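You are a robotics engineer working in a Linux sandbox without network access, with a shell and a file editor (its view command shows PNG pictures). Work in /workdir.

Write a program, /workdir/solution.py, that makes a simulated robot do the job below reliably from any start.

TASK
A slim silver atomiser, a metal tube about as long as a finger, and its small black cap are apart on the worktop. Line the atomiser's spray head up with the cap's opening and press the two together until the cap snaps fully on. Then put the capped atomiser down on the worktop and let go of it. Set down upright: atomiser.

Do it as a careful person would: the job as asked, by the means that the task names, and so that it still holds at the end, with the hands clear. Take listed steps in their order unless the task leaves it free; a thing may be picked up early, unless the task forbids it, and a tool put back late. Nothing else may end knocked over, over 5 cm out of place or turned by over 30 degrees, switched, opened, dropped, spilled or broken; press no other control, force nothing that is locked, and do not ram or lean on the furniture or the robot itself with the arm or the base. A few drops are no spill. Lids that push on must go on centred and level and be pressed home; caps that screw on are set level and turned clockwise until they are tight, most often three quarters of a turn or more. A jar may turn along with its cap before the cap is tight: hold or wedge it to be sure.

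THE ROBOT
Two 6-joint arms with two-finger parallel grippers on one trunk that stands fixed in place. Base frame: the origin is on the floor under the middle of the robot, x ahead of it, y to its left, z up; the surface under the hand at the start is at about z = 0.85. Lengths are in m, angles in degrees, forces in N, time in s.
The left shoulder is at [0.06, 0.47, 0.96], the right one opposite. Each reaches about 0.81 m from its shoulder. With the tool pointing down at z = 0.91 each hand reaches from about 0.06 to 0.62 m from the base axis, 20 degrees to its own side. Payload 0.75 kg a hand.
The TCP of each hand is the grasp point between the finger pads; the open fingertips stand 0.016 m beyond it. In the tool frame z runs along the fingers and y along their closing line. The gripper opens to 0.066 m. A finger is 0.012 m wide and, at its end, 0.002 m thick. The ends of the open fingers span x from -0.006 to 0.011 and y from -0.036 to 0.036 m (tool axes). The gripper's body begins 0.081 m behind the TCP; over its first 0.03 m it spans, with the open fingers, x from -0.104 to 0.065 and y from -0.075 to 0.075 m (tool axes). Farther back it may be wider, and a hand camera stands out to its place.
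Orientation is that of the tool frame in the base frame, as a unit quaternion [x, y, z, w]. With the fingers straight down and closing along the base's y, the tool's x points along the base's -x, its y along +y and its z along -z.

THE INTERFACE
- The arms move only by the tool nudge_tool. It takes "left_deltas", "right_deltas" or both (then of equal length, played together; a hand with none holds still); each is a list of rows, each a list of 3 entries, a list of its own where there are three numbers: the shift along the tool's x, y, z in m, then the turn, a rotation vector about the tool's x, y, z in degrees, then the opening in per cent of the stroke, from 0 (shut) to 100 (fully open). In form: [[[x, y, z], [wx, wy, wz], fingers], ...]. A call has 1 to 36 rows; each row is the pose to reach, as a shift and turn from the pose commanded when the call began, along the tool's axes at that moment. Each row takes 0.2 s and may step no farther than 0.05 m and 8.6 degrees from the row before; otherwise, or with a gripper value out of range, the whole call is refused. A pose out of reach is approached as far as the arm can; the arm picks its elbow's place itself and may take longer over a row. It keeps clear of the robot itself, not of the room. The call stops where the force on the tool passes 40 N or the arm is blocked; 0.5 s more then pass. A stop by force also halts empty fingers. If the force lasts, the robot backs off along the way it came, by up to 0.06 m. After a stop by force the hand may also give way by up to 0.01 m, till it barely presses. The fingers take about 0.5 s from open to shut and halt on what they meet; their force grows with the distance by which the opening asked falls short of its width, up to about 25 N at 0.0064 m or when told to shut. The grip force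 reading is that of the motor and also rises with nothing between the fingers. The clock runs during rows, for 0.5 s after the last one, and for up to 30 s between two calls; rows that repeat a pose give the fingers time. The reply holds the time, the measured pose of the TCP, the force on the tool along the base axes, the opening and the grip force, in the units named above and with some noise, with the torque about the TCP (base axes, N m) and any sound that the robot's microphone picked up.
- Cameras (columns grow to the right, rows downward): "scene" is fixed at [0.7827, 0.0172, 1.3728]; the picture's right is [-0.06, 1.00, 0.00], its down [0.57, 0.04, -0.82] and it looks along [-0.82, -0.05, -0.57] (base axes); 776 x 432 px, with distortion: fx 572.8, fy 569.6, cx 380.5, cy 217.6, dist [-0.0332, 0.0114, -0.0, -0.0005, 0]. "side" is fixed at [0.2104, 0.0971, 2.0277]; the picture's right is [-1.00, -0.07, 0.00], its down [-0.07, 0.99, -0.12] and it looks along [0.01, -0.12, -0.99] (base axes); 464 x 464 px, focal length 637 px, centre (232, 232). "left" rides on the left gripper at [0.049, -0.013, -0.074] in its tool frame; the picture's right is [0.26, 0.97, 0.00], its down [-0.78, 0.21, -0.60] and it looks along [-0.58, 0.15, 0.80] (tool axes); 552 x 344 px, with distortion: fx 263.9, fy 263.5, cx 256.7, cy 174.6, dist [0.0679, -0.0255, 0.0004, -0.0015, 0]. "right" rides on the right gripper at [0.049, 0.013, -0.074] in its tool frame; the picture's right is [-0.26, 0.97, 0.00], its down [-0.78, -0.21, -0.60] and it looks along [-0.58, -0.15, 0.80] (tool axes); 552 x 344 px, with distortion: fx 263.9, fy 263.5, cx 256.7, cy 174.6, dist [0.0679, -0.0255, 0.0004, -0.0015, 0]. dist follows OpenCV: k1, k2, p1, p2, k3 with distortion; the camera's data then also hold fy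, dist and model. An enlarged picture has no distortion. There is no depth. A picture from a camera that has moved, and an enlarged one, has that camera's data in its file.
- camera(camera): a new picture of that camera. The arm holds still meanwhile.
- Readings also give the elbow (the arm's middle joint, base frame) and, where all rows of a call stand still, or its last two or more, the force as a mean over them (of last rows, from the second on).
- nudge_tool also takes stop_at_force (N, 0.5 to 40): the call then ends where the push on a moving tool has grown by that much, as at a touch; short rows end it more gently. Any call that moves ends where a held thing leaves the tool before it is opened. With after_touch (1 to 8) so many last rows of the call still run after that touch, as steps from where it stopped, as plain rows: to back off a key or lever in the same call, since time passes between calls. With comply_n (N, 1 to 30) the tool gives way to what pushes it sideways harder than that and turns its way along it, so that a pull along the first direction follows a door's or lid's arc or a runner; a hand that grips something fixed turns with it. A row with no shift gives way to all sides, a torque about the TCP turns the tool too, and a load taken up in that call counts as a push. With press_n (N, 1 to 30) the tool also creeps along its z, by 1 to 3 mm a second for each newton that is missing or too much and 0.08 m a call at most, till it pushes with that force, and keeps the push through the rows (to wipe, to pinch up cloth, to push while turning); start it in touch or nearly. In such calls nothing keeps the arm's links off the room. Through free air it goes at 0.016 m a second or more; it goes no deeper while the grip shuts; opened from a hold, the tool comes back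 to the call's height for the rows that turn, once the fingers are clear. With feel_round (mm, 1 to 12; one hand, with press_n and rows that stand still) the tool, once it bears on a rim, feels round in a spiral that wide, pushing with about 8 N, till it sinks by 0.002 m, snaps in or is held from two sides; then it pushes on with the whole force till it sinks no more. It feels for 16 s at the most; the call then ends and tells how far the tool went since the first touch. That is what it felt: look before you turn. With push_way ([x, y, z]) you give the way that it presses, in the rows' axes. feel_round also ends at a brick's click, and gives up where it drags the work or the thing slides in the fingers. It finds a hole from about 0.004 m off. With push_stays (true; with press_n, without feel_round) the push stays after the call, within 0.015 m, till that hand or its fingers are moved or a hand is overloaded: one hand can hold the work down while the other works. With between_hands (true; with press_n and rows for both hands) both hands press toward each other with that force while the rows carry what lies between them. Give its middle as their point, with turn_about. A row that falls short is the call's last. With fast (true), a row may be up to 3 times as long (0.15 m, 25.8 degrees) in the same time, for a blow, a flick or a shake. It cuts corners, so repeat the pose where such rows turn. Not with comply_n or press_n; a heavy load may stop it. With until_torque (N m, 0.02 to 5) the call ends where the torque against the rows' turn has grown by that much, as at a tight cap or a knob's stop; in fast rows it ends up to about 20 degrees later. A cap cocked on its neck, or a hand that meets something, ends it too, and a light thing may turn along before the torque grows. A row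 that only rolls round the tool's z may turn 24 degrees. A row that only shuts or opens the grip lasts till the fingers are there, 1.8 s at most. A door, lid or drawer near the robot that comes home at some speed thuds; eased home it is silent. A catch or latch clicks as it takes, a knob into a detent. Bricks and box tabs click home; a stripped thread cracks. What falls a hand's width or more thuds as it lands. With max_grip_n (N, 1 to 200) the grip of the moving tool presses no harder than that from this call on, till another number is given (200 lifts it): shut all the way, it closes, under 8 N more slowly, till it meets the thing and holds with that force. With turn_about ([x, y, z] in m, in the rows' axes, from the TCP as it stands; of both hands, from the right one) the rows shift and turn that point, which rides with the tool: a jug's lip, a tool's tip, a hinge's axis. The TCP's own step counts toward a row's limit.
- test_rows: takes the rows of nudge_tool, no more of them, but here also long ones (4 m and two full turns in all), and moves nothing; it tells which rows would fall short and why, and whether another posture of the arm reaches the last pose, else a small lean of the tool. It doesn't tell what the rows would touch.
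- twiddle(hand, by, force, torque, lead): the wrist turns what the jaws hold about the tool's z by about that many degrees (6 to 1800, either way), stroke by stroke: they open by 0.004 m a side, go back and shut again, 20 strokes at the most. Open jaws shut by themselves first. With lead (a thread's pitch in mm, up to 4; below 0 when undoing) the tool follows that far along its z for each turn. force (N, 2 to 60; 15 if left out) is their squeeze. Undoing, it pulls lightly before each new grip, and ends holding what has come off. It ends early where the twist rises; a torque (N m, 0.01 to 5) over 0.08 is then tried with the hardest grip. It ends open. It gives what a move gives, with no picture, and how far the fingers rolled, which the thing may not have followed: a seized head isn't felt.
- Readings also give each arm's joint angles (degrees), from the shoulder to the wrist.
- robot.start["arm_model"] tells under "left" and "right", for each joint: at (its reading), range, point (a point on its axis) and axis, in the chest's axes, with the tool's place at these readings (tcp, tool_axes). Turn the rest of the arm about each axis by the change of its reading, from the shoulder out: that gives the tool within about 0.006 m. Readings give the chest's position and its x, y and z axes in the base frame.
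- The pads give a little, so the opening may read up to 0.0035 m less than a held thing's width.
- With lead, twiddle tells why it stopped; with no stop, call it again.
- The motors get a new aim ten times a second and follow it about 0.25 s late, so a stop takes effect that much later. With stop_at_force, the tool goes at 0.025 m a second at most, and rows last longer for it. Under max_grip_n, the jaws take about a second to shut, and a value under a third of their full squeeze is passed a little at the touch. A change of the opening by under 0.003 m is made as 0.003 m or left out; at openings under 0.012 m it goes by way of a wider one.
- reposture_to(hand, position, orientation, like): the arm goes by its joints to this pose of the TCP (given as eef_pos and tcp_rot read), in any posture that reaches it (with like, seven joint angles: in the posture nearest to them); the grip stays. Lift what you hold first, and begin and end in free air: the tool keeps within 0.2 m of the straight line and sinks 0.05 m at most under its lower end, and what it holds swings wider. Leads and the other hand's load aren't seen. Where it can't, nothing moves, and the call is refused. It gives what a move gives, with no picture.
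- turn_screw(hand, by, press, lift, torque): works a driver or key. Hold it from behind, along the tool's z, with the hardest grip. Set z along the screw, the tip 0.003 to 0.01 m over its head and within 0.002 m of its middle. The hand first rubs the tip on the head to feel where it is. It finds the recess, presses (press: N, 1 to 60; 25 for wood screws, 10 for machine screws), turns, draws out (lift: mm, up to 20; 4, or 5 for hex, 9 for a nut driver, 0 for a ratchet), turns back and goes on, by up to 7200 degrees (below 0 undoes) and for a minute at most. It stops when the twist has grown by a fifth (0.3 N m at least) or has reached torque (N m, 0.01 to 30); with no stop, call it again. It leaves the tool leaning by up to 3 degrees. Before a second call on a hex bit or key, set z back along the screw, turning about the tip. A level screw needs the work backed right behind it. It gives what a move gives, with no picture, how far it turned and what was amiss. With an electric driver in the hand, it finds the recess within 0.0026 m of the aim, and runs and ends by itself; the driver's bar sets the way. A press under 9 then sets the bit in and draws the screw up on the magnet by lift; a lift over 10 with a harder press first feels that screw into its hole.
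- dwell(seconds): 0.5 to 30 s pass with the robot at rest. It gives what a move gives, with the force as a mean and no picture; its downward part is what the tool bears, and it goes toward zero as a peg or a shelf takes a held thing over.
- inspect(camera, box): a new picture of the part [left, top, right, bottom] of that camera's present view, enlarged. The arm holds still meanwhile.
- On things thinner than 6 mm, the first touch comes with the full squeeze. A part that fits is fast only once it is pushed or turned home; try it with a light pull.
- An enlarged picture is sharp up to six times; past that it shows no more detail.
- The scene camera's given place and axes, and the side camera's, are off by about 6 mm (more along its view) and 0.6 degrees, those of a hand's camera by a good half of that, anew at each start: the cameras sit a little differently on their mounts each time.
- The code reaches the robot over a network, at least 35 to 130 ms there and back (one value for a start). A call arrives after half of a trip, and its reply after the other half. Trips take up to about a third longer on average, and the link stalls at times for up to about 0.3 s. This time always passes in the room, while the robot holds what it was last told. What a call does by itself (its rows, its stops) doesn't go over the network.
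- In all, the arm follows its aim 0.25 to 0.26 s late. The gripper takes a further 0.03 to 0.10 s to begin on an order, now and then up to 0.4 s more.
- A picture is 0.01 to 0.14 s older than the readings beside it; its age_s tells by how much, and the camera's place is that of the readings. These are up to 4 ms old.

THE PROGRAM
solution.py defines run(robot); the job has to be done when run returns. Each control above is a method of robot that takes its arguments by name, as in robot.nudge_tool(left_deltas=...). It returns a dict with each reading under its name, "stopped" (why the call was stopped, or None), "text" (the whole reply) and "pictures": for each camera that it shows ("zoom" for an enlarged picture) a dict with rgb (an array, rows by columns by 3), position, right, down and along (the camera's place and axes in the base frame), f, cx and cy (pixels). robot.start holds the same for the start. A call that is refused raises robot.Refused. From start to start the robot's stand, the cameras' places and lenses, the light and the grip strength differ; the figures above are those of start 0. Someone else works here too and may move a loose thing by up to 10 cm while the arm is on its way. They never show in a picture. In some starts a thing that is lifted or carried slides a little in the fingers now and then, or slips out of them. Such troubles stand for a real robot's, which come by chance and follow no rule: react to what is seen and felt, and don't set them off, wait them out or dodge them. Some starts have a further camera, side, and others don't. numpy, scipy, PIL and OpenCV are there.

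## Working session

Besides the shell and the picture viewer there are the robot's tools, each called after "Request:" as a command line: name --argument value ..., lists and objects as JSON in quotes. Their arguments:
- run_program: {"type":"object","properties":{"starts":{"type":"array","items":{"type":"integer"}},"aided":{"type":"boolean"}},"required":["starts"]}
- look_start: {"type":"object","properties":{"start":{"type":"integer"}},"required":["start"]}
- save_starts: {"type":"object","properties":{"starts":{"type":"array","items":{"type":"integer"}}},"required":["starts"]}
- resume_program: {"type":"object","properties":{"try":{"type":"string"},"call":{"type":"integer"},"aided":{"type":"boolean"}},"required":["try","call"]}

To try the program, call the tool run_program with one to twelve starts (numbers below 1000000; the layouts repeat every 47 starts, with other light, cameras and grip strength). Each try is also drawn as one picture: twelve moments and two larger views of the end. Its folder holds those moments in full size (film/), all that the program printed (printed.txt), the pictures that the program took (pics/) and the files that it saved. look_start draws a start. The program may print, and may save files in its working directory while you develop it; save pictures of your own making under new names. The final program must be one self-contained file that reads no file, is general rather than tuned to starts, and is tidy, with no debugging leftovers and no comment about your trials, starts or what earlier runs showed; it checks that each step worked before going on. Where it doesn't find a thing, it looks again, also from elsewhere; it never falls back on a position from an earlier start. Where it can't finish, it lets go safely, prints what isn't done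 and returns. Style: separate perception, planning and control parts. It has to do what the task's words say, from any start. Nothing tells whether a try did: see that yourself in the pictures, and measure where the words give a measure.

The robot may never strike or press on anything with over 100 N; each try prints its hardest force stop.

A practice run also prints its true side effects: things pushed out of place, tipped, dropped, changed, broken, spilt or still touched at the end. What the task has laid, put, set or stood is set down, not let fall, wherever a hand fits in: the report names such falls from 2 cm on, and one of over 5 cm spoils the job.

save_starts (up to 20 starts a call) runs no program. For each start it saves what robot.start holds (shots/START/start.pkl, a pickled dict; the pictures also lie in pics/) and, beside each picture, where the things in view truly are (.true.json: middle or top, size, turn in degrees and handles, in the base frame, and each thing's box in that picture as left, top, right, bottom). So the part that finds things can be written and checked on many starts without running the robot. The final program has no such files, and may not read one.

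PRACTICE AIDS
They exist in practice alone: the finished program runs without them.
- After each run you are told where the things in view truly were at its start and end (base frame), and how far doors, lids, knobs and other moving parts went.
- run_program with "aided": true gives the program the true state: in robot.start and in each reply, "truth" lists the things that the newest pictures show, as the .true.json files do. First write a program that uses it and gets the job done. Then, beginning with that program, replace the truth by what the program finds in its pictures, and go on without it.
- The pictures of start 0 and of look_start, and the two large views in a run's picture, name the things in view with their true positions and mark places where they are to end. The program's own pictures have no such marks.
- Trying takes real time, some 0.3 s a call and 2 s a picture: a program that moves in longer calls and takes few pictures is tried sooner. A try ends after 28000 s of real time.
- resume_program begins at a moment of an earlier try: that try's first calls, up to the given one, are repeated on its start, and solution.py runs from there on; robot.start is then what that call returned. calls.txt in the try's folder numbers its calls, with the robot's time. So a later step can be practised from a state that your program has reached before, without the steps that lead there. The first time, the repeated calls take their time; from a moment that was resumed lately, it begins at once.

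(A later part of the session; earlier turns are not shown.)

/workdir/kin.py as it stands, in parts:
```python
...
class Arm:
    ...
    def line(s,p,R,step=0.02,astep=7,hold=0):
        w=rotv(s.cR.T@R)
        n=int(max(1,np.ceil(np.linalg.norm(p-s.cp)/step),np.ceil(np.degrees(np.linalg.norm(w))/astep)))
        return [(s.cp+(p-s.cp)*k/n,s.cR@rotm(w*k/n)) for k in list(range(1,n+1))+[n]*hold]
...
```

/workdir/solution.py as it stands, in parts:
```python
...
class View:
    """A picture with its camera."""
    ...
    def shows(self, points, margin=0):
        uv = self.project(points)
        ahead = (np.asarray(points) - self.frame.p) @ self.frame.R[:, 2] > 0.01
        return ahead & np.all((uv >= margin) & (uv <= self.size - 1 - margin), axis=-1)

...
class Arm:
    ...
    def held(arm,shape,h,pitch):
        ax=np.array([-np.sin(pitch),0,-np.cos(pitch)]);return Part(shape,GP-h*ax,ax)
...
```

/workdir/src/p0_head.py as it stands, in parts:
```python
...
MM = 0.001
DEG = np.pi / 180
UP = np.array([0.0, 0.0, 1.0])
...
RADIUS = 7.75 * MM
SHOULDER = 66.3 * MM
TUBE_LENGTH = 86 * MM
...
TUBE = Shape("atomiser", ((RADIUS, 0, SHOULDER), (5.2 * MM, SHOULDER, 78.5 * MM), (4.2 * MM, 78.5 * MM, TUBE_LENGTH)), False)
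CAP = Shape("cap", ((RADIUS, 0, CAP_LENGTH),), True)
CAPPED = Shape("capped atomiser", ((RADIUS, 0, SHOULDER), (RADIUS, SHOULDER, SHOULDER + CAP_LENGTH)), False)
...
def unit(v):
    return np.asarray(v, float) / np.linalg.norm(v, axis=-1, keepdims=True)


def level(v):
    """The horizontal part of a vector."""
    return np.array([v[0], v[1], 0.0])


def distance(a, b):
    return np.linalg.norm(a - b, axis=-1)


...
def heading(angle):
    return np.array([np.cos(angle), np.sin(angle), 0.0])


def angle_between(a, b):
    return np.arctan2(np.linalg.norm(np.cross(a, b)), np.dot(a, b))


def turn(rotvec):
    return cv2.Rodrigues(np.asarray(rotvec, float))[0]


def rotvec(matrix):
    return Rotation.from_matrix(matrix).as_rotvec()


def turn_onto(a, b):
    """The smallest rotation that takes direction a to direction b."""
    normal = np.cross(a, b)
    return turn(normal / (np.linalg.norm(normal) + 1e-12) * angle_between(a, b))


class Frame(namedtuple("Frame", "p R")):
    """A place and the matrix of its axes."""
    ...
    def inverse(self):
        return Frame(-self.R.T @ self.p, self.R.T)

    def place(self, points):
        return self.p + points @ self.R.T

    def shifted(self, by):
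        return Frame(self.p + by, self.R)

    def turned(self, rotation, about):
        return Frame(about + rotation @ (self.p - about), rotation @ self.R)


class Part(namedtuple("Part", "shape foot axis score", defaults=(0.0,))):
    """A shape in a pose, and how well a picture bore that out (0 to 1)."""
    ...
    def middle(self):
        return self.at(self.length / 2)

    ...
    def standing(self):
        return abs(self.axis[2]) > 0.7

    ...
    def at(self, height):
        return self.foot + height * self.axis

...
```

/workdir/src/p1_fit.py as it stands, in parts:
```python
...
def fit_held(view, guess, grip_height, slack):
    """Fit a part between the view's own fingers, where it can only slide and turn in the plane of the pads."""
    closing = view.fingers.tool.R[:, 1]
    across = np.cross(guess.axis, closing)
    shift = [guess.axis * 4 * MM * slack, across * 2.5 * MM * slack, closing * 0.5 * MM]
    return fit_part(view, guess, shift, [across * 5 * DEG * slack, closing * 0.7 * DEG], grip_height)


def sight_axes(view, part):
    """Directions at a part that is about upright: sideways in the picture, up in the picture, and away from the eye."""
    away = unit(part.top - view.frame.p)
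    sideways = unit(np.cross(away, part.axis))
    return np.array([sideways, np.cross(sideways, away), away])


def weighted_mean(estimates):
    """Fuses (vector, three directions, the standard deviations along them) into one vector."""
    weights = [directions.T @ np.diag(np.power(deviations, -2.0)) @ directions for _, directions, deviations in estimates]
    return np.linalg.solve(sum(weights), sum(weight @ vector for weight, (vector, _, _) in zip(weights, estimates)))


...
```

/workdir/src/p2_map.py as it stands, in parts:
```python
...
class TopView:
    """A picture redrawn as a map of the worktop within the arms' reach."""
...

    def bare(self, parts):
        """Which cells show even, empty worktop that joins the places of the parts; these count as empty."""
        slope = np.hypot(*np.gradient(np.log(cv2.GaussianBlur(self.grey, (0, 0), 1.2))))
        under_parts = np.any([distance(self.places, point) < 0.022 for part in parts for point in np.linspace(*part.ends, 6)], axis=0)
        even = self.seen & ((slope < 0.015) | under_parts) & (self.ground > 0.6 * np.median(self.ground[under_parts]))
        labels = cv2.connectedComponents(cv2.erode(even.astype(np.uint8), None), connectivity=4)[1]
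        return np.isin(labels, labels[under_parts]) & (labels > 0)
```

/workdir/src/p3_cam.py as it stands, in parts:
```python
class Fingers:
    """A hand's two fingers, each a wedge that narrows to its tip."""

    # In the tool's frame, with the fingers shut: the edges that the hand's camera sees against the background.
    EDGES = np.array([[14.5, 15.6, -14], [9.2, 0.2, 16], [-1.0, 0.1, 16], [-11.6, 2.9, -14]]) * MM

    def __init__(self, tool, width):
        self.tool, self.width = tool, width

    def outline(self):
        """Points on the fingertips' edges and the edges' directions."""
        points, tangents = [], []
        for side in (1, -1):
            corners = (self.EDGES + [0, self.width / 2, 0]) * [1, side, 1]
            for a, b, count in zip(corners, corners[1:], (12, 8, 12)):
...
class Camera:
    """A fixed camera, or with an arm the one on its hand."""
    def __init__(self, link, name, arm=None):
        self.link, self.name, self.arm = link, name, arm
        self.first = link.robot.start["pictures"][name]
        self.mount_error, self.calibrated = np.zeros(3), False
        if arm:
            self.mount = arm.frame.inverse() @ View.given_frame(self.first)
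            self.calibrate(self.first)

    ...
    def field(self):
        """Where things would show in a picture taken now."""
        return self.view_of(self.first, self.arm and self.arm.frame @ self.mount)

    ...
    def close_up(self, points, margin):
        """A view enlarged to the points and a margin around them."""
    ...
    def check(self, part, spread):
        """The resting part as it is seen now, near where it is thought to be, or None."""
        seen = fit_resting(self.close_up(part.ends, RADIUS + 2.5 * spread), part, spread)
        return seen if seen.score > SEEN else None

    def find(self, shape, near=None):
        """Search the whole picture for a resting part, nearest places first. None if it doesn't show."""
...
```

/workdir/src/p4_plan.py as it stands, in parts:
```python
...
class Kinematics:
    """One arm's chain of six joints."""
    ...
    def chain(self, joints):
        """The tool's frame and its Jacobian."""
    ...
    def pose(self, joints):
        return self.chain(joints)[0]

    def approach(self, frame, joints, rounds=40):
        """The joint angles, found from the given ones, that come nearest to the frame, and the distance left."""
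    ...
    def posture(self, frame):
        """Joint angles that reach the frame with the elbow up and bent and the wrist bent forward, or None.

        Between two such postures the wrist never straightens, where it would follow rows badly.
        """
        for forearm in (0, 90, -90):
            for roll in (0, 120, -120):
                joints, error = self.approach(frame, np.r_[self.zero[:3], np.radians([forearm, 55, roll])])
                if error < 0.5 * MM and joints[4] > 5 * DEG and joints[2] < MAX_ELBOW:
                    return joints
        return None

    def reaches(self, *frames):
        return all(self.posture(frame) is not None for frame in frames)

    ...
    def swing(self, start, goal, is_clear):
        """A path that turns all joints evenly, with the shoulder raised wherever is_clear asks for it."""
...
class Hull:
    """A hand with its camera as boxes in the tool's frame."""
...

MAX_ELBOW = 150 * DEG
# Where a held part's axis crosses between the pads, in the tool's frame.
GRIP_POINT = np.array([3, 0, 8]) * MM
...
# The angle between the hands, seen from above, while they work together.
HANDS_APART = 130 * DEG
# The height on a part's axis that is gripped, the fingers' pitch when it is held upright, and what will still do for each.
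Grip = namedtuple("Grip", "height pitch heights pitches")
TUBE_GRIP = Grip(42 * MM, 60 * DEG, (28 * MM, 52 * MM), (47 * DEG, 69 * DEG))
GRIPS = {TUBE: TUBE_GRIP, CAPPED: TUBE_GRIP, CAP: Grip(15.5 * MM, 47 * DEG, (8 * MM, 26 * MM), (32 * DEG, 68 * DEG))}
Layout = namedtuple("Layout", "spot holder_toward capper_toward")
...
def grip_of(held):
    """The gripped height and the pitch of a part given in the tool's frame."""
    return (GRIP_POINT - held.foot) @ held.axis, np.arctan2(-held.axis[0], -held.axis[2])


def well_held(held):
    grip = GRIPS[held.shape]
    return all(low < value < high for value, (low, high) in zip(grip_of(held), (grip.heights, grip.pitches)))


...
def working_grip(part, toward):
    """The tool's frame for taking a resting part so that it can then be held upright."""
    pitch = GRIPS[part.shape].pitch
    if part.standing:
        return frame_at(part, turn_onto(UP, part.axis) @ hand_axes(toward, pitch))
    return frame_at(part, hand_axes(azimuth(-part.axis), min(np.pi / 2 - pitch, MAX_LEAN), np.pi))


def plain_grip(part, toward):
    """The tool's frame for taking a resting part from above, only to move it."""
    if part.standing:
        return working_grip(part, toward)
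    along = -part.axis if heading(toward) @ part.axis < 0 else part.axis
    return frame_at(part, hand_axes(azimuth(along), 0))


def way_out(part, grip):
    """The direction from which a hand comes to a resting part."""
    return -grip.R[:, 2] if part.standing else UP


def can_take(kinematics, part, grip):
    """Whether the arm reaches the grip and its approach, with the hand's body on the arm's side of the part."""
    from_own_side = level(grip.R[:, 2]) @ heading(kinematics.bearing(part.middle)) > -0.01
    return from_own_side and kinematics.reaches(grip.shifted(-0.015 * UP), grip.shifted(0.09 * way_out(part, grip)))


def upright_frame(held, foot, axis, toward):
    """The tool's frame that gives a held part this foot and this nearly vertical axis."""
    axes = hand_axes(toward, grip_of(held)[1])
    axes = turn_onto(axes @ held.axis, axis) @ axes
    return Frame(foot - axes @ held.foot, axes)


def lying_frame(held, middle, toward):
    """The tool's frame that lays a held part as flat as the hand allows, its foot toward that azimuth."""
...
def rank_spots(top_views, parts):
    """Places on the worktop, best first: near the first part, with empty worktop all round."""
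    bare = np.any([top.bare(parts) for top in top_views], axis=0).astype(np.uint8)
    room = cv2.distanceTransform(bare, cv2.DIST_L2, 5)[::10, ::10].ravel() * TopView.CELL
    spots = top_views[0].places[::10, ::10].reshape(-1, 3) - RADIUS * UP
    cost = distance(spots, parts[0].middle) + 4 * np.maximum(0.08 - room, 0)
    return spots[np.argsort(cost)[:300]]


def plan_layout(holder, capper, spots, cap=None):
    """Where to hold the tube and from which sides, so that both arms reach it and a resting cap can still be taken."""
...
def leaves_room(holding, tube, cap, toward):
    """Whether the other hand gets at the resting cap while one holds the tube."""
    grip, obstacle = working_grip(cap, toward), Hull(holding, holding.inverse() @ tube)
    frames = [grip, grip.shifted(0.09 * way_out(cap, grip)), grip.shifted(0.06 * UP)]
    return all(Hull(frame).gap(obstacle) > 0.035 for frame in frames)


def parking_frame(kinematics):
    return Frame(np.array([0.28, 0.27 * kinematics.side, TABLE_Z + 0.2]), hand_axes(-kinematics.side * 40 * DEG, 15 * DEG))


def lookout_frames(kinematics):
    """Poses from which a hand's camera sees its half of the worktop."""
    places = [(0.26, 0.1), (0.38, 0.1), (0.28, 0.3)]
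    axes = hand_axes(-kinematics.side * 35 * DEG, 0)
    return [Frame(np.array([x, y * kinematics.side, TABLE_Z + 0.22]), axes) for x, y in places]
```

View /workdir/m.png

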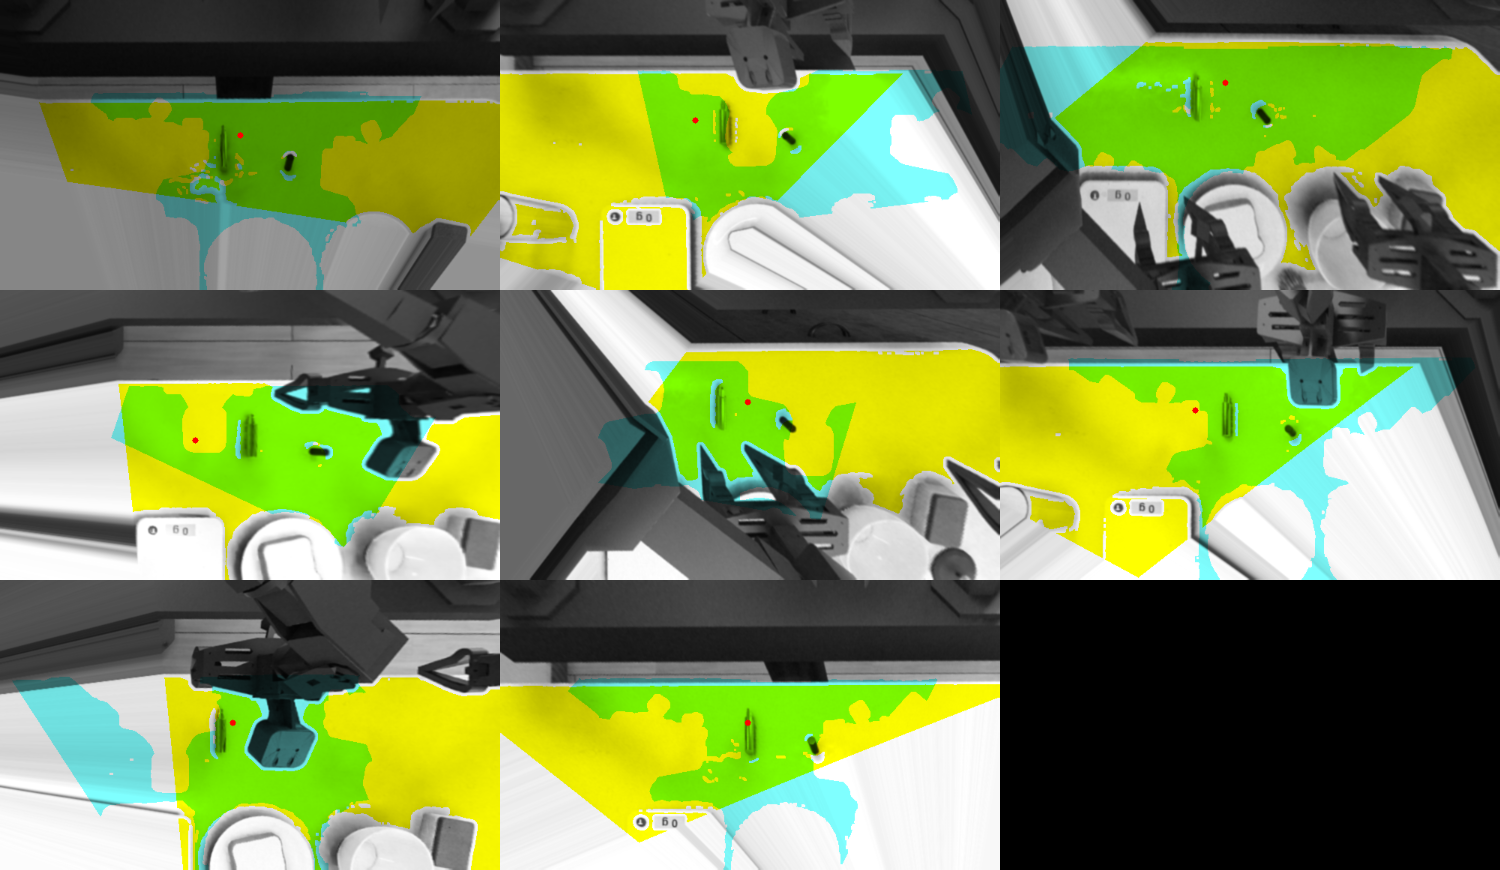

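```bash
cd /workdir; cat > ed.py <<'E'
def sub(f,a,b):
    f='/workdir/src/'+f;s=open(f).read();assert s.count(a)>=1,(f,a);open(f,'w').write(s.replace(a,b,1))
def cut(f,a,b,new):
    f='/workdir/src/'+f;s=open(f).read();i=s.index(a);j=s.index(b,i) if b else len(s);open(f,'w').write(s[:i]+new+s[j:])
E
python - <<'E'
from ed import *
cut('p2_map.py','    def bare(',None,'''    def bare(self, parts):
        """Which cells show the even, empty worktop round the parts. The parts themselves count as empty."""
        slope = np.hypot(*np.gradient(np.log(cv2.GaussianBlur(self.grey, (0, 0), 1.2))))
        at_parts = np.any([distance(self.places, part.middle) < 0.02 for part in parts], axis=0)
        even = self.seen & (slope < 0.012) & (self.ground > 0.6 * np.median(self.ground[at_parts]))
        _, labels, stats, _ = cv2.connectedComponentsWithStats((~even).astype(np.uint8))
        area = stats[labels, cv2.CC_STAT_AREA]
        even |= (area < 300) | (area < 4000) & np.isin(labels, labels[at_parts])
        labels = cv2.connectedComponents(cv2.erode(even.astype(np.uint8), np.ones((7, 7))))[1]
        return np.isin(labels, labels[at_parts]) & (labels > 0)
''')
sub('p4_plan.py','joints[2] < MAX_ELBOW','joints[2] > 20 * DEG')
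sub('p4_plan.py','MAX_ELBOW = 150 * DEG\n','')
sub('p4_plan.py','4 * np.maximum(0.08 - room, 0)','2 * np.maximum(0.07 - room, 0)')
sub('p4_plan.py','''def way_out(part, grip):
    """The direction from which a hand comes to a resting part."""
    return -grip.R[:, 2] if part.standing else UP
''','''def stand_off(part, grip, share=1.0):
    """Where a hand looks at a resting part before it closes in, or a share of the way back to there."""
    return grip.shifted(share * (-0.09 * grip.R[:, 2] if part.standing else 0.075 * UP))
''')
sub('p4_plan.py','grip.shifted(0.09 * way_out(part, grip))','stand_off(part, grip)')
sub('p4_plan.py','grip.shifted(0.09 * way_out(cap, grip))','stand_off(cap, grip)')
sub('p4_plan.py','(47 * DEG, 69 * DEG)','(51 * DEG, 69 * DEG)')
sub('p4_plan.py','HANDS_APART = 130','HANDS_APART = 132')
sub('p4_plan.py','Grip(42 * MM, 60 * DEG','Grip(41 * MM, 61 * DEG')
sub('p4_plan.py','Grip(15.5 * MM, 47 * DEG','Grip(15.5 * MM, 48 * DEG')
E
cat > src/p5_arm.py <<'E'


# ======================================================================================== control

class Mishap(Exception):
    """A step did not work out. The job goes on from what is then seen and felt."""


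class Link:
    """The robot with its latest readings."""

    def __init__(self, robot):
        self.robot = robot
        self.reading = robot.start
        self.snap_heard = False

    def call(self, control, **arguments):
        try:
            reply = getattr(self.robot, control)(**arguments)
        except self.robot.Refused as refusal:
            raise Mishap(f"{control} was refused: {refusal}") from refusal
        if "left_eef_pos" in reply:
            self.reading = reply
        self.snap_heard |= any(line.startswith("heard") and "snap" in line for line in reply["text"].splitlines())
        return reply


class Arm:
    """Moves one hand along joint paths, aiming ahead by what the soft joints lose to friction and load."""

    SAG = np.radians([0, -0.35, 0, 0, 0, 0])
    FRICTION = np.radians([0.08, 0.8, 0.25, 0.1, 0.1, 0.05])
    STIFFNESS = np.array([200.0, 216.0, 380.0, 60.0, 165.0, 60.0])

    def __init__(self, link, side):
        self.link, self.side = link, side
        self.kinematics = Kinematics(link.robot.start, side)
        self.aim = self.kinematics.pose(self.joints + self.SAG)
        self.opening = 100.0

    def read(self, name):
        return np.array(self.link.reading[f"{self.side}_{name}"], float)

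    @property
    def frame(self):
        return Frame(self.read("eef_pos"), Rotation.from_quat(self.read("tcp_rot")).as_matrix())

    @property
    def joints(self):
        return self.kinematics.approach(self.frame, np.radians(self.read("joint angles"))[Kinematics.JOINTS])[0]

    @property
    def width(self):
        return float(self.read("gripper_width"))

    @property
    def fingers(self):
        return Fingers(self.frame, self.width)

    def send(self, aims, **options):
        """Play the frames as rows. Returns the last reply."""
        for first in range(0, len(aims), 36):
            batch = aims[first:first + 36]
            steps = [self.aim.inverse() @ aim for aim in batch]
            rows = [[step.p.tolist(), np.degrees(rotvec(step.R)).tolist(), self.opening] for step in steps]
            reply = self.link.call("nudge_tool", **{f"{self.side}_deltas": rows}, **options)
            self.aim = self.frame if reply["stopped"] else batch[-1]
            if reply["stopped"]:
                break
        return reply

    def rows_through(self, aims, stride=0.03):
        """Frames through the joint aims, close enough together to be rows."""
        frames, joints = [self.aim], self.kinematics.approach(self.aim, self.joints)[0]
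        for aim in aims:
            for count in range(1, 200):
                more = [self.kinematics.pose(joints + (aim - joints) * k / count) for k in range(1, count + 1)]
                pairs = zip(frames[-1:] + more, more)
                if all(distance(a.p, b.p) < stride and a.angle_to(b) < 8 * DEG for a, b in pairs):
                    break
            frames, joints = frames + more, aim
        return frames[1:]

    def follow(self, path, force=(0, 0, 0), free=True):
        """Go along a joint path and push with the force at its end.

        Rows are relative, so after a move through free air the aim is tied anew to where the hand came to rest.
        """
        way, last, aims = np.zeros(6), self.joints, []
        for joints in path:
            way, last = np.clip(way + (joints - last) / (0.08 * DEG), -1, 1), joints
            aims.append(joints + self.SAG + way * self.FRICTION)
        aims[-1] = aims[-1] + self.kinematics.chain(last)[1][:3].T @ force / self.STIFFNESS
        rows = self.rows_through(aims)
        reply = self.send(rows + rows[-1:])
        if free and reply["stopped"]:
            raise Mishap(f"the {self.side} arm was stopped: {reply['stopped']}")
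        if free:
            joints = self.joints
            lead = np.clip(aims[-1] - self.SAG - joints, -self.FRICTION, self.FRICTION)
            self.aim = self.kinematics.pose(joints + self.SAG + np.where(np.abs(way) == 1, way * self.FRICTION, lead))

    def line_through(self, targets, step):
        start, joints, path = self.frame, self.joints, []
        for target in targets:
            twist = rotvec(target.R @ start.R.T)
            count = int(np.ceil(max(1, distance(target.p, start.p) / step, start.angle_to(target) / (4 * DEG))))
            for share in np.arange(1, count + 1) / count:
                frame = Frame(start.p + share * (target.p - start.p), turn(share * twist) @ start.R)
                joints = self.kinematics.approach(frame, joints)[0]
                path.append(joints)
            start = target
        return path

    def move(self, *targets, step=0.015):
        """Go straight from target to target through free air."""
        self.follow(self.line_through(targets, step))

    def shift(self, by):
        self.move(self.frame.shifted(by))

    def press(self, force):
        """Push with this force on what the hand bears on; no force eases off."""
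        self.follow([self.joints], np.asarray(force, float), free=False)

    def lower_to_touch(self, at_most, way=-UP, start=None, step=5 * MM):
        """Go down in short steps till the hand stops following them, then ease off. Tells whether it touched."""
        start, stalled = start or self.frame, 0.0
        for count in range(1, int(at_most / step) + 3):
            before = self.frame.p
            self.follow(self.line_through([start.shifted(count * step * way)], step / 2), free=False)
            lost = step - (self.frame.p - before) @ way
            stalled = stalled + lost if lost > step / 2 and count > 1 else 0.0
            if stalled > 1.3 * step:
                break
        self.press(np.zeros(3))
        return stalled > 1.3 * step

    def set_opening(self, opening):
        self.opening = float(opening)
        self.send([self.aim] * 3)


class Hand(Arm):
    """An arm with its camera and the part that it holds, which is kept in the tool's frame."""

    def __init__(self, link, side):
        super().__init__(link, side)
        self.camera = Camera(link, side, self)
        self.held = None
        self.other = None

    @property
    def hull(self):
        return Hull(self.frame, self.held)

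    @property
    def load(self):
        self.check_hold()
        return self.frame @ self.held

    def check_hold(self):
        if self.held and not 1.3 * RADIUS < self.width < 2.5 * RADIUS:
            name, self.held = self.held.shape.name, None
            raise Mishap(f"the {name} is not in the {self.side} hand")

    def send(self, aims, **options):
        reply = super().send(aims, **options)
        self.check_hold()
        return reply

    def swing_to(self, frame):
        """Go to a far or much turned frame, keeping clear of the worktop and the other hand."""
        goal, other = self.kinematics.posture(frame), self.other.hull
        if goal is None:
            raise Mishap(f"the {self.side} arm does not reach its goal")
        ends = [self.hull, Hull(frame, self.held)]
        height, gap = min(0.05, *(hull.height for hull in ends)), min(0.05, *(hull.gap(other) for hull in ends))

        def is_clear(tool):
            hull = Hull(tool, self.held)
            return hull.height > height - 2 * MM and hull.gap(other) > gap - 5 * MM

        for _ in range(3):
            self.follow(self.kinematics.swing(self.joints, goal, is_clear))
            if distance(self.frame.p, frame.p) < 0.02 and self.frame.angle_to(frame) < 4 * DEG:
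                return
        raise Mishap(f"the {self.side} arm falls short of its goal")

    def park(self):
        frame = parking_frame(self.kinematics)
        if distance(self.frame.p, frame.p) > 0.03:
            self.swing_to(frame)

    def close_in(self, part, grip_for):
        """From the stand-off, bring the open fingers round a resting part under the camera. Returns the part as last seen."""
        def look(spread):
            seen = self.camera.check(part, spread)
            if seen is None:
                raise Mishap(f"the {part.shape.name} is no longer in front of the {self.side} hand")
            return seen, grip_for(seen)

        self.opening = 75.0
        self.move(stand_off(part, grip_for(part), 0.35))
        part, grip = look(5 * MM)
        for attempt in range(3):
            if part.standing:
                self.move(*[stand_off(part, grip, 0.2)] * (attempt > 0), grip, step=6 * MM)
            else:
                above = Frame(level(grip.p) + max(self.frame.p[2], grip.p[2] + 0.02) * UP, grip.R)
                self.move(above)
                if not self.lower_to_touch(0.05):
                    raise Mishap(f"the {self.side} hand does not find the worktop")
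            part, grip = look(3 * MM)
            miss = np.abs(self.frame.inverse().place(grip.p))
            if np.all(miss < np.array([2.5, 3, 3] if part.standing else [5, 6, 6]) * MM):
                return part
            if not part.standing:
                self.shift(0.03 * UP)
        raise Mishap(f"the {self.side} hand does not settle round the {part.shape.name}")

    def grasp(self, part):
        """Shut the fingers, which centres the part between them."""
        local = self.frame.inverse() @ part
        height, axis = grip_of(local)[0], unit(local.axis * [1, 0, 1])
        self.set_opening(0)
        self.held = Part(part.shape, local.at(height) * [1, 0, 1] - height * axis, axis)
        self.check_hold()

    def look_at_load(self):
        """See anew how the part sits in the fingers. Tells whether it was seen and is still held well."""
        view = self.camera.close_up(self.load.ends, 0.02)
        for slack in (1, 2.5):
            seen = fit_held(view, self.load, grip_of(self.held)[0], slack)
            if seen.score > SEEN + 0.1 / slack:
                self.held = self.frame.inverse() @ seen
                return well_held(self.held)
        return False

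    def let_go(self):
        """Open a little first, so that the part settles between the fingers, then draw back."""
        standing, self.held = self.load.standing, None
        self.set_opening(30)
        self.set_opening(75)
        self.shift(-0.05 * self.frame.R[:, 2] + 0.01 * UP if standing else 0.06 * UP)
E
python - <<'E'
from ed import *
sub('p0_head.py','''    def shifted(self, by):''','''    def angle_to(self, other):
        return np.linalg.norm(rotvec(self.R.T @ other.R))

    def shifted(self, by):''')
E
cat > src/p6_job.py <<'E'


class Job:
    """The steps of the task. After a mishap they begin again and skip what is already in place."""

    ATTEMPTS = 14
    SEATED = TUBE_LENGTH - SHOULDER

    def __init__(self, robot):
        self.link = Link(robot)
        self.hands = left, right = Hand(self.link, "left"), Hand(self.link, "right")
        left.other, right.other = right, left
        self.fixed = [Camera(self.link, name) for name in ("scene", "side") if name in robot.start["pictures"]]
        self.holder = self.capper = self.spots = self.layout = None
        self.resting = {}
        self.atomiser = TUBE
        self.snapped = False
        self.standing = False
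        # The true vertical in the capper's readings, as the standing cap showed it.
        self.capper_up = None

    def run(self):
        for _ in range(self.ATTEMPTS):
            try:
                self.back_off()
                self.choose_hands()
                if not self.snapped:
                    self.hold_upright()
                    self.put_cap_on()
                self.put_down()
                print("The atomiser is capped and stands on the worktop.")
                return
            except Mishap as mishap:
                print(f"Starting over: {mishap}.")
        self.give_up()

    # ---- finding

    def locate(self, *shapes):
        """A resting part of one of the shapes: as last seen, else from the fixed cameras, else from the free hands."""
        def search(cameras):
            for camera in cameras:
                parts = [part for part in (camera.find(shape) for shape in shapes) if part]
                if parts:
                    return max(parts, key=lambda part: part.score)
            return None

        def search_from_hands():
            for hand in (hand for hand in self.hands if not hand.held):
                hand.other.held or hand.other.park()
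                for frame in lookout_frames(hand.kinematics):
                    hand.swing_to(frame)
                    if part := search([hand.camera]):
                        return part
                hand.park()
            return search(self.fixed)

        part = self.resting.get(shapes[0].black) or search(self.fixed) or search_from_hands()
        if not part:
            raise Mishap(f"the {shapes[0].name} is nowhere to be seen")
        self.resting[part.shape.black] = part
        return part

    def choose_hands(self):
        """The hand on the tube's side holds it, the other one brings the cap."""
        if self.holder:
            return
        tube, cap = self.locate(TUBE), self.locate(CAP)
        self.spots = rank_spots([TopView(View(camera.first)) for camera in self.fixed], [tube, cap])
        self.capper, self.holder = self.hands if tube.middle[1] < cap.middle[1] else self.hands[::-1]

    def plan(self, cap=None):
        layout = plan_layout(self.holder.kinematics, self.capper.kinematics, self.spots, cap)
        if layout is None:
            raise Mishap("there is no place for both hands to work")
        return layout

    # ---- taking and laying down

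    def pick_up(self, hand, part, grip_for):
        """Go to a resting part, look for it afresh, take it and lift it. Returns it as it rested."""
        hand.other.held or hand.other.park()
        hand.opening = 100.0
        hand.swing_to(stand_off(part, grip_for(part)))
        seen = self.resting[part.shape.black] = hand.camera.find(part.shape, part.middle)
        if not seen or distance(seen.middle, part.middle) > 0.035 or grip_for(seen).angle_to(hand.frame) > 20 * DEG:
            raise Mishap(f"the {part.shape.name} is not where it was")
        self.resting[part.shape.black] = None
        part = hand.close_in(seen, grip_for)
        hand.grasp(part)
        hand.shift(0.05 * UP)
        return part

    def lay_down(self, hand, owner):
        """Lay what the hand holds on a free spot, the way that its owner takes it best."""
        others = [part for part in self.resting.values() if part] + ([hand.other.load] if hand.other.held else [])
        for spot in self.spots:
            frame = lying_frame(hand.held, spot + 0.045 * UP, owner.kinematics.bearing(spot) + owner.kinematics.side * 35 * DEG)
            if (all(distance(level(part.middle), level(spot)) > 0.1 for part in others)
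                    and Hull(frame, hand.held).gap(hand.other.hull) > 0.05 and hand.kinematics.reaches(frame)):
                hand.shift(max(0.04 - hand.hull.height, 0) * UP)
                hand.swing_to(frame)
                break
        hand.lower_to_touch(hand.hull.height + 0.03)
        hand.let_go()

    def fetch(self, hand, part, toward):
        """Take a part in the working grip. One that lies awkwardly for that is laid anew first, by either hand."""
        if can_take(hand.kinematics, part, working_grip(part, toward)):
            return self.pick_up(hand, part, lambda seen: working_grip(seen, toward))
        for helper in (hand, hand.other):
            bearing = helper.kinematics.bearing(part.middle)
            if can_take(helper.kinematics, part, plain_grip(part, bearing)):
                if helper.held:
                    self.lay_down(helper, helper)
                self.pick_up(helper, part, lambda seen: plain_grip(seen, bearing))
                self.lay_down(helper, hand)
                raise Mishap(f"the {part.shape.name} had to be laid within easier reach")
        self.resting[part.shape.black] = None
        raise Mishap(f"the {part.shape.name} is out of reach")

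    def check_grip(self, hand):
        if not hand.look_at_load():
            name = hand.held.shape.name
            self.lay_down(hand, hand)
            raise Mishap(f"the {name} had shifted in the fingers")

    # ---- the tube

    def hold_upright(self):
        """End with the holder standing the atomiser on the worktop, clear of the cap."""
        holder = self.holder
        cap = self.locate(CAP) if self.atomiser is TUBE and not self.capper.held else None
        if holder.held and self.standing and not (cap and not leaves_room(holder.frame, holder.load, cap, self.layout.capper_toward)):
            return
        self.standing, self.layout = False, self.plan(cap)
        if not holder.held:
            if self.capper.held:
                self.capper.park()
            part = self.locate(CAPPED) if self.snapped else self.locate(*{self.atomiser: 0, TUBE: 0})
            self.atomiser = part.shape
            self.fetch(holder, part, self.layout.holder_toward)
        elif holder.hull.height < 0.03:
            holder.shift(0.045 * UP)
        self.check_grip(holder)
        holder.swing_to(upright_frame(holder.held, self.layout.spot + 0.035 * UP, UP, self.layout.holder_toward))
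        self.stand()
        holder.press(-4 * UP)

    def true_axis(self):
        """The held atomiser's axis in the room. The arm's readings of it are some degrees off, so other cameras weigh in."""
        tube = self.holder.load
        estimates = [(tube.axis, np.eye(3), np.full(3, 4 * DEG))]
        witnesses = [(self.fixed[0], UP, 0.8 * DEG)]
        if self.capper_up is not None and distance(self.capper.frame.p, tube.top) < 0.12:
            witnesses.append((self.capper.camera, self.capper_up, 1.5 * DEG))
        for camera, up, error in witnesses:
            if camera.field.shows(tube.middle):
                view = camera.close_up(tube.ends, 0.03)
                seen = fit_part(view, tube, np.eye(3) * 0.01, np.eye(3)[:2] * 4 * DEG)
                if seen.score > SEEN + 0.05 and angle_between(seen.axis, tube.axis) < 14 * DEG:
                    estimates.append((turn_onto(up, UP) @ seen.axis, sight_axes(view, seen), np.array([error, 8 * DEG, 8 * DEG])))
        return unit(weighted_mean(estimates))

    def stand(self):
        """Straighten the atomiser, which is held just above the worktop, and lower it onto its foot."""
        holder = self.holder
        self.check_grip(holder)
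        holder.move(holder.frame.turned(turn_onto(self.true_axis(), UP), holder.load.foot))
        if not holder.lower_to_touch(0.07):
            raise Mishap("the atomiser does not meet the worktop")
        self.standing = True

    def put_down(self):
        holder = self.holder
        if holder.held and self.standing:
            self.standing = False
            holder.shift(0.02 * UP)
            self.stand()
        else:
            self.hold_upright()
            holder.press(np.zeros(3))
        self.capper.park()
        self.check_grip(holder)
        atomiser, self.standing = holder.load, False
        holder.let_go()
        seen = holder.camera.check(atomiser, 4 * MM)
        holder.shift(0.08 * UP)
        holder.park()
        if not seen or angle_between(seen.axis, UP) > 15 * DEG:
            seen = self.locate(CAPPED)
            if not seen.standing:
                raise Mishap("the atomiser has fallen over")

    # ---- the cap

    def over_head(self, tube, gap):
        """The capper's frame with the cap in line with the tube, this far above the head."""
        return upright_frame(self.capper.held, tube.at(TUBE_LENGTH + gap), tube.axis, self.layout.capper_toward)

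    def find_head(self):
        """Carry the cap up to the tube and find that in the capper's own readings, which differ from the holder's."""
        capper, tube = self.capper, self.holder.load
        lookout = self.over_head(tube, 0.045).shifted(-0.065 * heading(self.layout.capper_toward))
        capper.shift(max(lookout.p[2] - capper.frame.p[2], 0) * UP)
        capper.swing_to(lookout)
        self.check_grip(capper)
        view = capper.camera.close_up([tube.at(0.03), tube.top], 0.04)
        seen = fit_part(view, tube, np.eye(3) * 0.012, np.eye(3)[:2] * 4 * DEG, SHOULDER, behind=capper.load)
        if seen.score < SEEN:
            self.standing = False
            raise Mishap("the spray head is not in the capper's view")
        return seen

    def sight(self, tube, spread):
        """Look at cap and head from both hands. Returns the tube in the capper's readings, the cap's offset and its lean."""
        capper, holder = self.capper, self.holder
        lean = np.eye(3)[:2] * 2.5 * DEG
        view = capper.camera.close_up([tube.at(0.055), capper.load.top], 0.01 + spread)
        cap = fit_held(view, capper.load, grip_of(capper.held)[0], 0.7)
        head = fit_part(view, tube, np.eye(3) * spread, lean, 0.08, behind=cap)
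        if min(cap.score, head.score) < SEEN:
            raise Mishap("cap and spray head are not both in view")
        capper.held = capper.frame.inverse() @ cap
        sightings = [(view, head, cap, 0.7 * DEG)]

        def cap_over(own):
            rotation = turn_onto(head.axis, own.axis)
            return Frame(own.top - rotation @ head.top, rotation) @ cap

        view = holder.camera.close_up([holder.load.at(0.055), cap_over(holder.load).at(0.015)], 0.012)
        own = fit_held(view, holder.load, grip_of(holder.held)[0], 0.5)
        if own.score > SEEN:
            holder.held = holder.frame.inverse() @ own
            seen = fit_part(view, cap_over(own), np.eye(3) * 3 * MM, lean, 0, behind=own, opening=True)
            if seen.score > SEEN + 0.05:
                sightings.append((view, own, seen, 2 * DEG))
        offset, cap_axis = cap_over_head(sightings)
        axis = turn_onto(cap_axis, UP) @ cap.axis
        top = cap.foot - turn_onto(UP, axis) @ offset
        return Part(TUBE, top - TUBE_LENGTH * axis, axis), offset, angle_between(cap_axis, UP)

    def line_up(self):
        """Bring the cap in line just over the head, always coming from above. Returns the tube and the gap left."""
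        tube, spread = self.find_head(), 6 * MM
        self.capper.move(self.over_head(tube, 0.04), self.over_head(tube, 0.018), step=8 * MM)
        for attempt in range(6):
            tube, offset, lean = self.sight(tube, spread)
            if attempt == 5 or offset[2] < 7 * MM and np.linalg.norm(offset[:2]) < 0.7 * MM and lean < 3 * DEG:
                break
            gap, spread = (9 * MM if offset[2] > 14 * MM else 4 * MM), 3 * MM
            from_above = [self.over_head(tube, gap + 0.016)] if offset[2] < gap + 3 * MM else []
            self.capper.move(*from_above, self.over_head(tube, gap), step=3 * MM)
        return tube, offset[2]

    def slip_on(self):
        """Lower the cap over the head, feeling round for the opening if it bears on it. Returns the way down."""
        capper = self.capper
        tube, gap = self.line_up()
        down = -turn_onto(UP if self.capper_up is None else self.capper_up, UP) @ tube.axis

        def is_on():
            return self.link.snap_heard or (tube.top - capper.load.foot) @ tube.axis > self.SEATED - 6 * MM

        self.link.snap_heard = False
        capper.lower_to_touch(gap + self.SEATED + 4 * MM, down, self.over_head(tube, gap), 3 * MM)
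        if not is_on():
            capper.send([capper.aim] * 10, press_n=12, feel_round=5, push_way=(capper.aim.R.T @ down).tolist())
            capper.aim = capper.frame
            capper.press(np.zeros(3))
        if not is_on():
            raise Mishap("the cap does not go over the spray head")
        return down

    def press_home(self, down):
        for force in (8, 12, 16):
            if not self.link.snap_heard:
                self.capper.press(force * down)
        self.capper.press(np.zeros(3))
        self.snapped = self.link.snap_heard

    def press_on_top(self):
        """Snap a cap that sits loosely on the atomiser with the shut fingertips."""
        capper, toward = self.capper, self.layout.capper_toward
        atomiser = self.holder.load
        cap = Part(CAP, atomiser.at(SHOULDER), atomiser.axis)
        capper.swing_to(stand_off(cap, working_grip(cap, toward), 0.6))
        for share, spread in ((0.3, 0.01), (None, 4 * MM)):
            view = capper.camera.close_up(cap.ends, RADIUS + 2.5 * spread)
            cap = fit_part(view, cap, np.eye(3) * spread, np.eye(3)[:2] * 3 * DEG)
            if cap.score < SEEN:
                self.atomiser = TUBE
                self.holder.held = self.holder.held._replace(shape=TUBE)
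                raise Mishap("the cap is not on the atomiser")
            if share:
                capper.move(stand_off(cap, working_grip(cap, toward), share))
        axes = capper.frame.R
        above = Frame(cap.top + 0.015 * UP - axes @ Fingers.TIP, axes)
        capper.shift(max(above.p[2] + 0.01 - capper.frame.p[2], 0) * UP)
        capper.set_opening(0)
        capper.move(above.shifted(0.01 * UP), above, step=5 * MM)
        self.link.snap_heard = False
        capper.lower_to_touch(0.025, step=3 * MM)
        self.press_home(-UP)
        capper.shift(0.025 * UP)
        capper.move(stand_off(cap, working_grip(cap, toward), 0.6))

    def put_cap_on(self):
        capper = self.capper
        if self.atomiser is TUBE:
            if not capper.held:
                cap = self.fetch(capper, self.locate(CAP), self.layout.capper_toward)
                self.capper_up = cap.axis if cap.standing else None
            self.press_home(self.slip_on())
            self.atomiser = CAPPED
            self.holder.held = self.holder.held._replace(shape=CAPPED)
            capper.let_go()
        if not self.snapped:
            self.press_on_top()
        if not self.snapped:
            raise Mishap("the cap has not snapped on")

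    # ---- after a mishap

    def back_off(self):
        """Take the capper up and away from the head, and empty hands off the worktop."""
        if self.holder and not self.holder.held:
            self.standing = False
        for hand in self.hands:
            if not hand.held and hand.opening < 75:
                hand.set_opening(75)
            if not (hand is self.holder and self.standing):
                near_other = hand.hull.gap(hand.other.hull) < 0.03
                if near_other or hand.hull.height < 0.02:
                    hand.shift(0.05 * UP)

    def give_up(self):
        """Leave the parts on the worktop and the hands clear."""
        for hand in self.hands:
            try:
                if hand is self.holder and hand.held and self.standing:
                    hand.let_go()
                elif hand.held:
                    self.lay_down(hand, hand)
                hand.park()
            except Mishap as mishap:
                print(f"While letting go: {mishap}.")
        print("Not done: " + ("the capped atomiser may not be standing." if self.snapped else "the cap is not snapped onto the atomiser."))


def run(robot):
    Job(robot).run()
E
python - <<'E'
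from ed import *
sub('p3_cam.py','''    def __init__(self, tool, width):''','''    TIP = np.array([7, 0, 16]) * MM

    def __init__(self, tool, width):''')
sub('p3_cam.py','''-14]]) * MM

    TIP''','''-14]]) * MM
    TIP''')
E
cat > harness.py <<'E'


# ---- development harness
import pickle, time, sys, traceback
np.set_printoptions(precision=4, suppress=True, linewidth=200)
LOG = []; TRUTH = {}; TEXT = []
def say(*a): TEXT.append(' '.join(str(x) for x in a))
def stack():
    f, names = sys._getframe(2), []
    while f:
        if f.f_code.co_name[0] not in '_<' and isinstance(f.f_locals.get('self'), (Job, Hand, Camera)) and f.f_code.co_name not in ('run', 'send', 'follow', 'close_up', 'picture'): names.append(f.f_code.co_name)
        f = f.f_back
    return '/'.join(names[::-1][-3:])
def extra(r): return [l[:110] for l in r['text'].split('\n') if not l.startswith(('left', 'right', 'chest', 't:')) and l.strip()]
_call = Link.call
def _logged(self, control, **arguments):
    reply = _call(self, control, **arguments)
    entry = {'control': control, 'tag': stack(), 'args': {k: v for k, v in arguments.items() if 'deltas' not in k}, 'fits': [], 'truth': reply.get('truth')}
    for t in reply.get('truth') or []: TRUTH[t['name']] = t
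    entry['pictures'] = {c: {k: v for k, v in p.items() if k != 'rgb'} for c, p in reply.get('pictures', {}).items()}
    for c, p in reply.get('pictures', {}).items():
        entry['file'] = f'v{len(LOG):03d}.jpg'; cv2.imwrite(entry['file'], p['rgb'][..., ::-1], [1, 97]); entry['cam'] = arguments.get('camera')
    entry['reading'] = r = {k: v for k, v in self.reading.items() if k not in ('pictures', 'text', 'truth', 'arm_model')}
    LOG.append(entry)
    if control == 'nudge_tool':
        s = 'left' if 'left_deltas' in arguments else 'right'
        say(len(LOG) - 1, f"t{r['t']:.0f}", entry['tag'], s[0], len(arguments[s + '_deltas']), np.round(np.array(r[s + '_eef_pos']) * 1000, 1), 'w', r[s + '_gripper_width'], 'Fz', r[s + '_ft_force'][2], extra(reply) or '')
    else:
        say(len(LOG) - 1, entry['tag'], arguments.get('camera'), control, [(n[:12], TRUTH[n]['centre'], TRUTH[n]['yaw'], TRUTH[n]['tilt']) for n in ('atomiser', 'atomiser cap') if any(t['name'] == n for t in reply.get('truth') or [])])
    return reply
Link.call = _logged
_fit = fit_part
def fit_part(view, guess, *a, **k):
    p = _fit(view, guess, *a, **k)
    pk = lambda q: (q.shape.name, q.foot, q.axis, q.score)
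    e = [e for e in LOG if e.get('file')][-1]
    e['frame'] = tuple(view.frame); e['fits'].append(dict(guess=pk(guess), fit=pk(p), args=a, opening=k.get('opening', False), behind=k.get('behind') and pk(k['behind'])))
    say('    fit', p.shape.name[:6], round(p.score, 2), np.round(p.middle * 1000, 1), np.round(p.axis, 2), 'moved', np.round((p.middle - guess.middle) * 1000, 1), round(angle_between(p.axis, guess.axis) / DEG, 1))
    return p
def traced(cls, name, fmt):
    f = getattr(cls, name)
    def _g(self, *a, **k):
        r = f(self, *a, **k); say('  >>', name, fmt(self, r)); return r
    setattr(cls, name, _g)
_coh = cap_over_head
def cap_over_head(s):
    for one in s: o, a = _coh([one]); say('    view', np.round(o * 1000, 1), np.round(a[:2] / DEG, 1))
    o, a = _coh(s); say('  >> fused', len(s), np.round(o * 1000, 1), np.round(a[:2] / DEG, 1)); return o, a
traced(Job, 'true_axis', lambda s, r: np.round(r[:2] / DEG, 1))
traced(Hand, 'look_at_load', lambda s, r: (r, s.side, np.round(np.array(grip_of(s.held)) / [MM, DEG], 1), np.round(s.held.at(grip_of(s.held)[0]) * 1000, 1)))
traced(Hand, 'grasp', lambda s, r: (s.side, np.round(np.array(grip_of(s.held)) / [MM, DEG], 1), np.round(s.held.at(grip_of(s.held)[0]) * 1000, 1)))
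traced(Job, 'press_home', lambda s, r: s.snapped)
_print = print
def print(*a): _print(*a, f'[{len(LOG)}]'); say('PRINT', *a)
_run = run
def run(robot):
    t = time.process_time()
    try: (scenario if 'scenario' in globals() else _run)(robot)
    finally:
        _print('calls', len(LOG), 'pics', sum('file' in e for e in LOG), 'cpu', round(time.process_time() - t), 't', LOG and LOG[-1]['reading']['t'])
        pickle.dump(LOG, open('log.pkl', 'wb')); open('trace.txt', 'w').write('\n'.join(TEXT) + '\n')
E
cat > mk.sh <<'E'
#!/bin/bash
cd /workdir; if [ "$1" = final ]; then cat src/p*.py > solution.py; else cat src/p*.py harness.py $@ > solution.py; fi; python -c "import solution" && wc -l solution.py
E
chmod +x mk.sh; ./mk.sh; python --version
```

```text
1475 solution.py
Python 3.13.15
```

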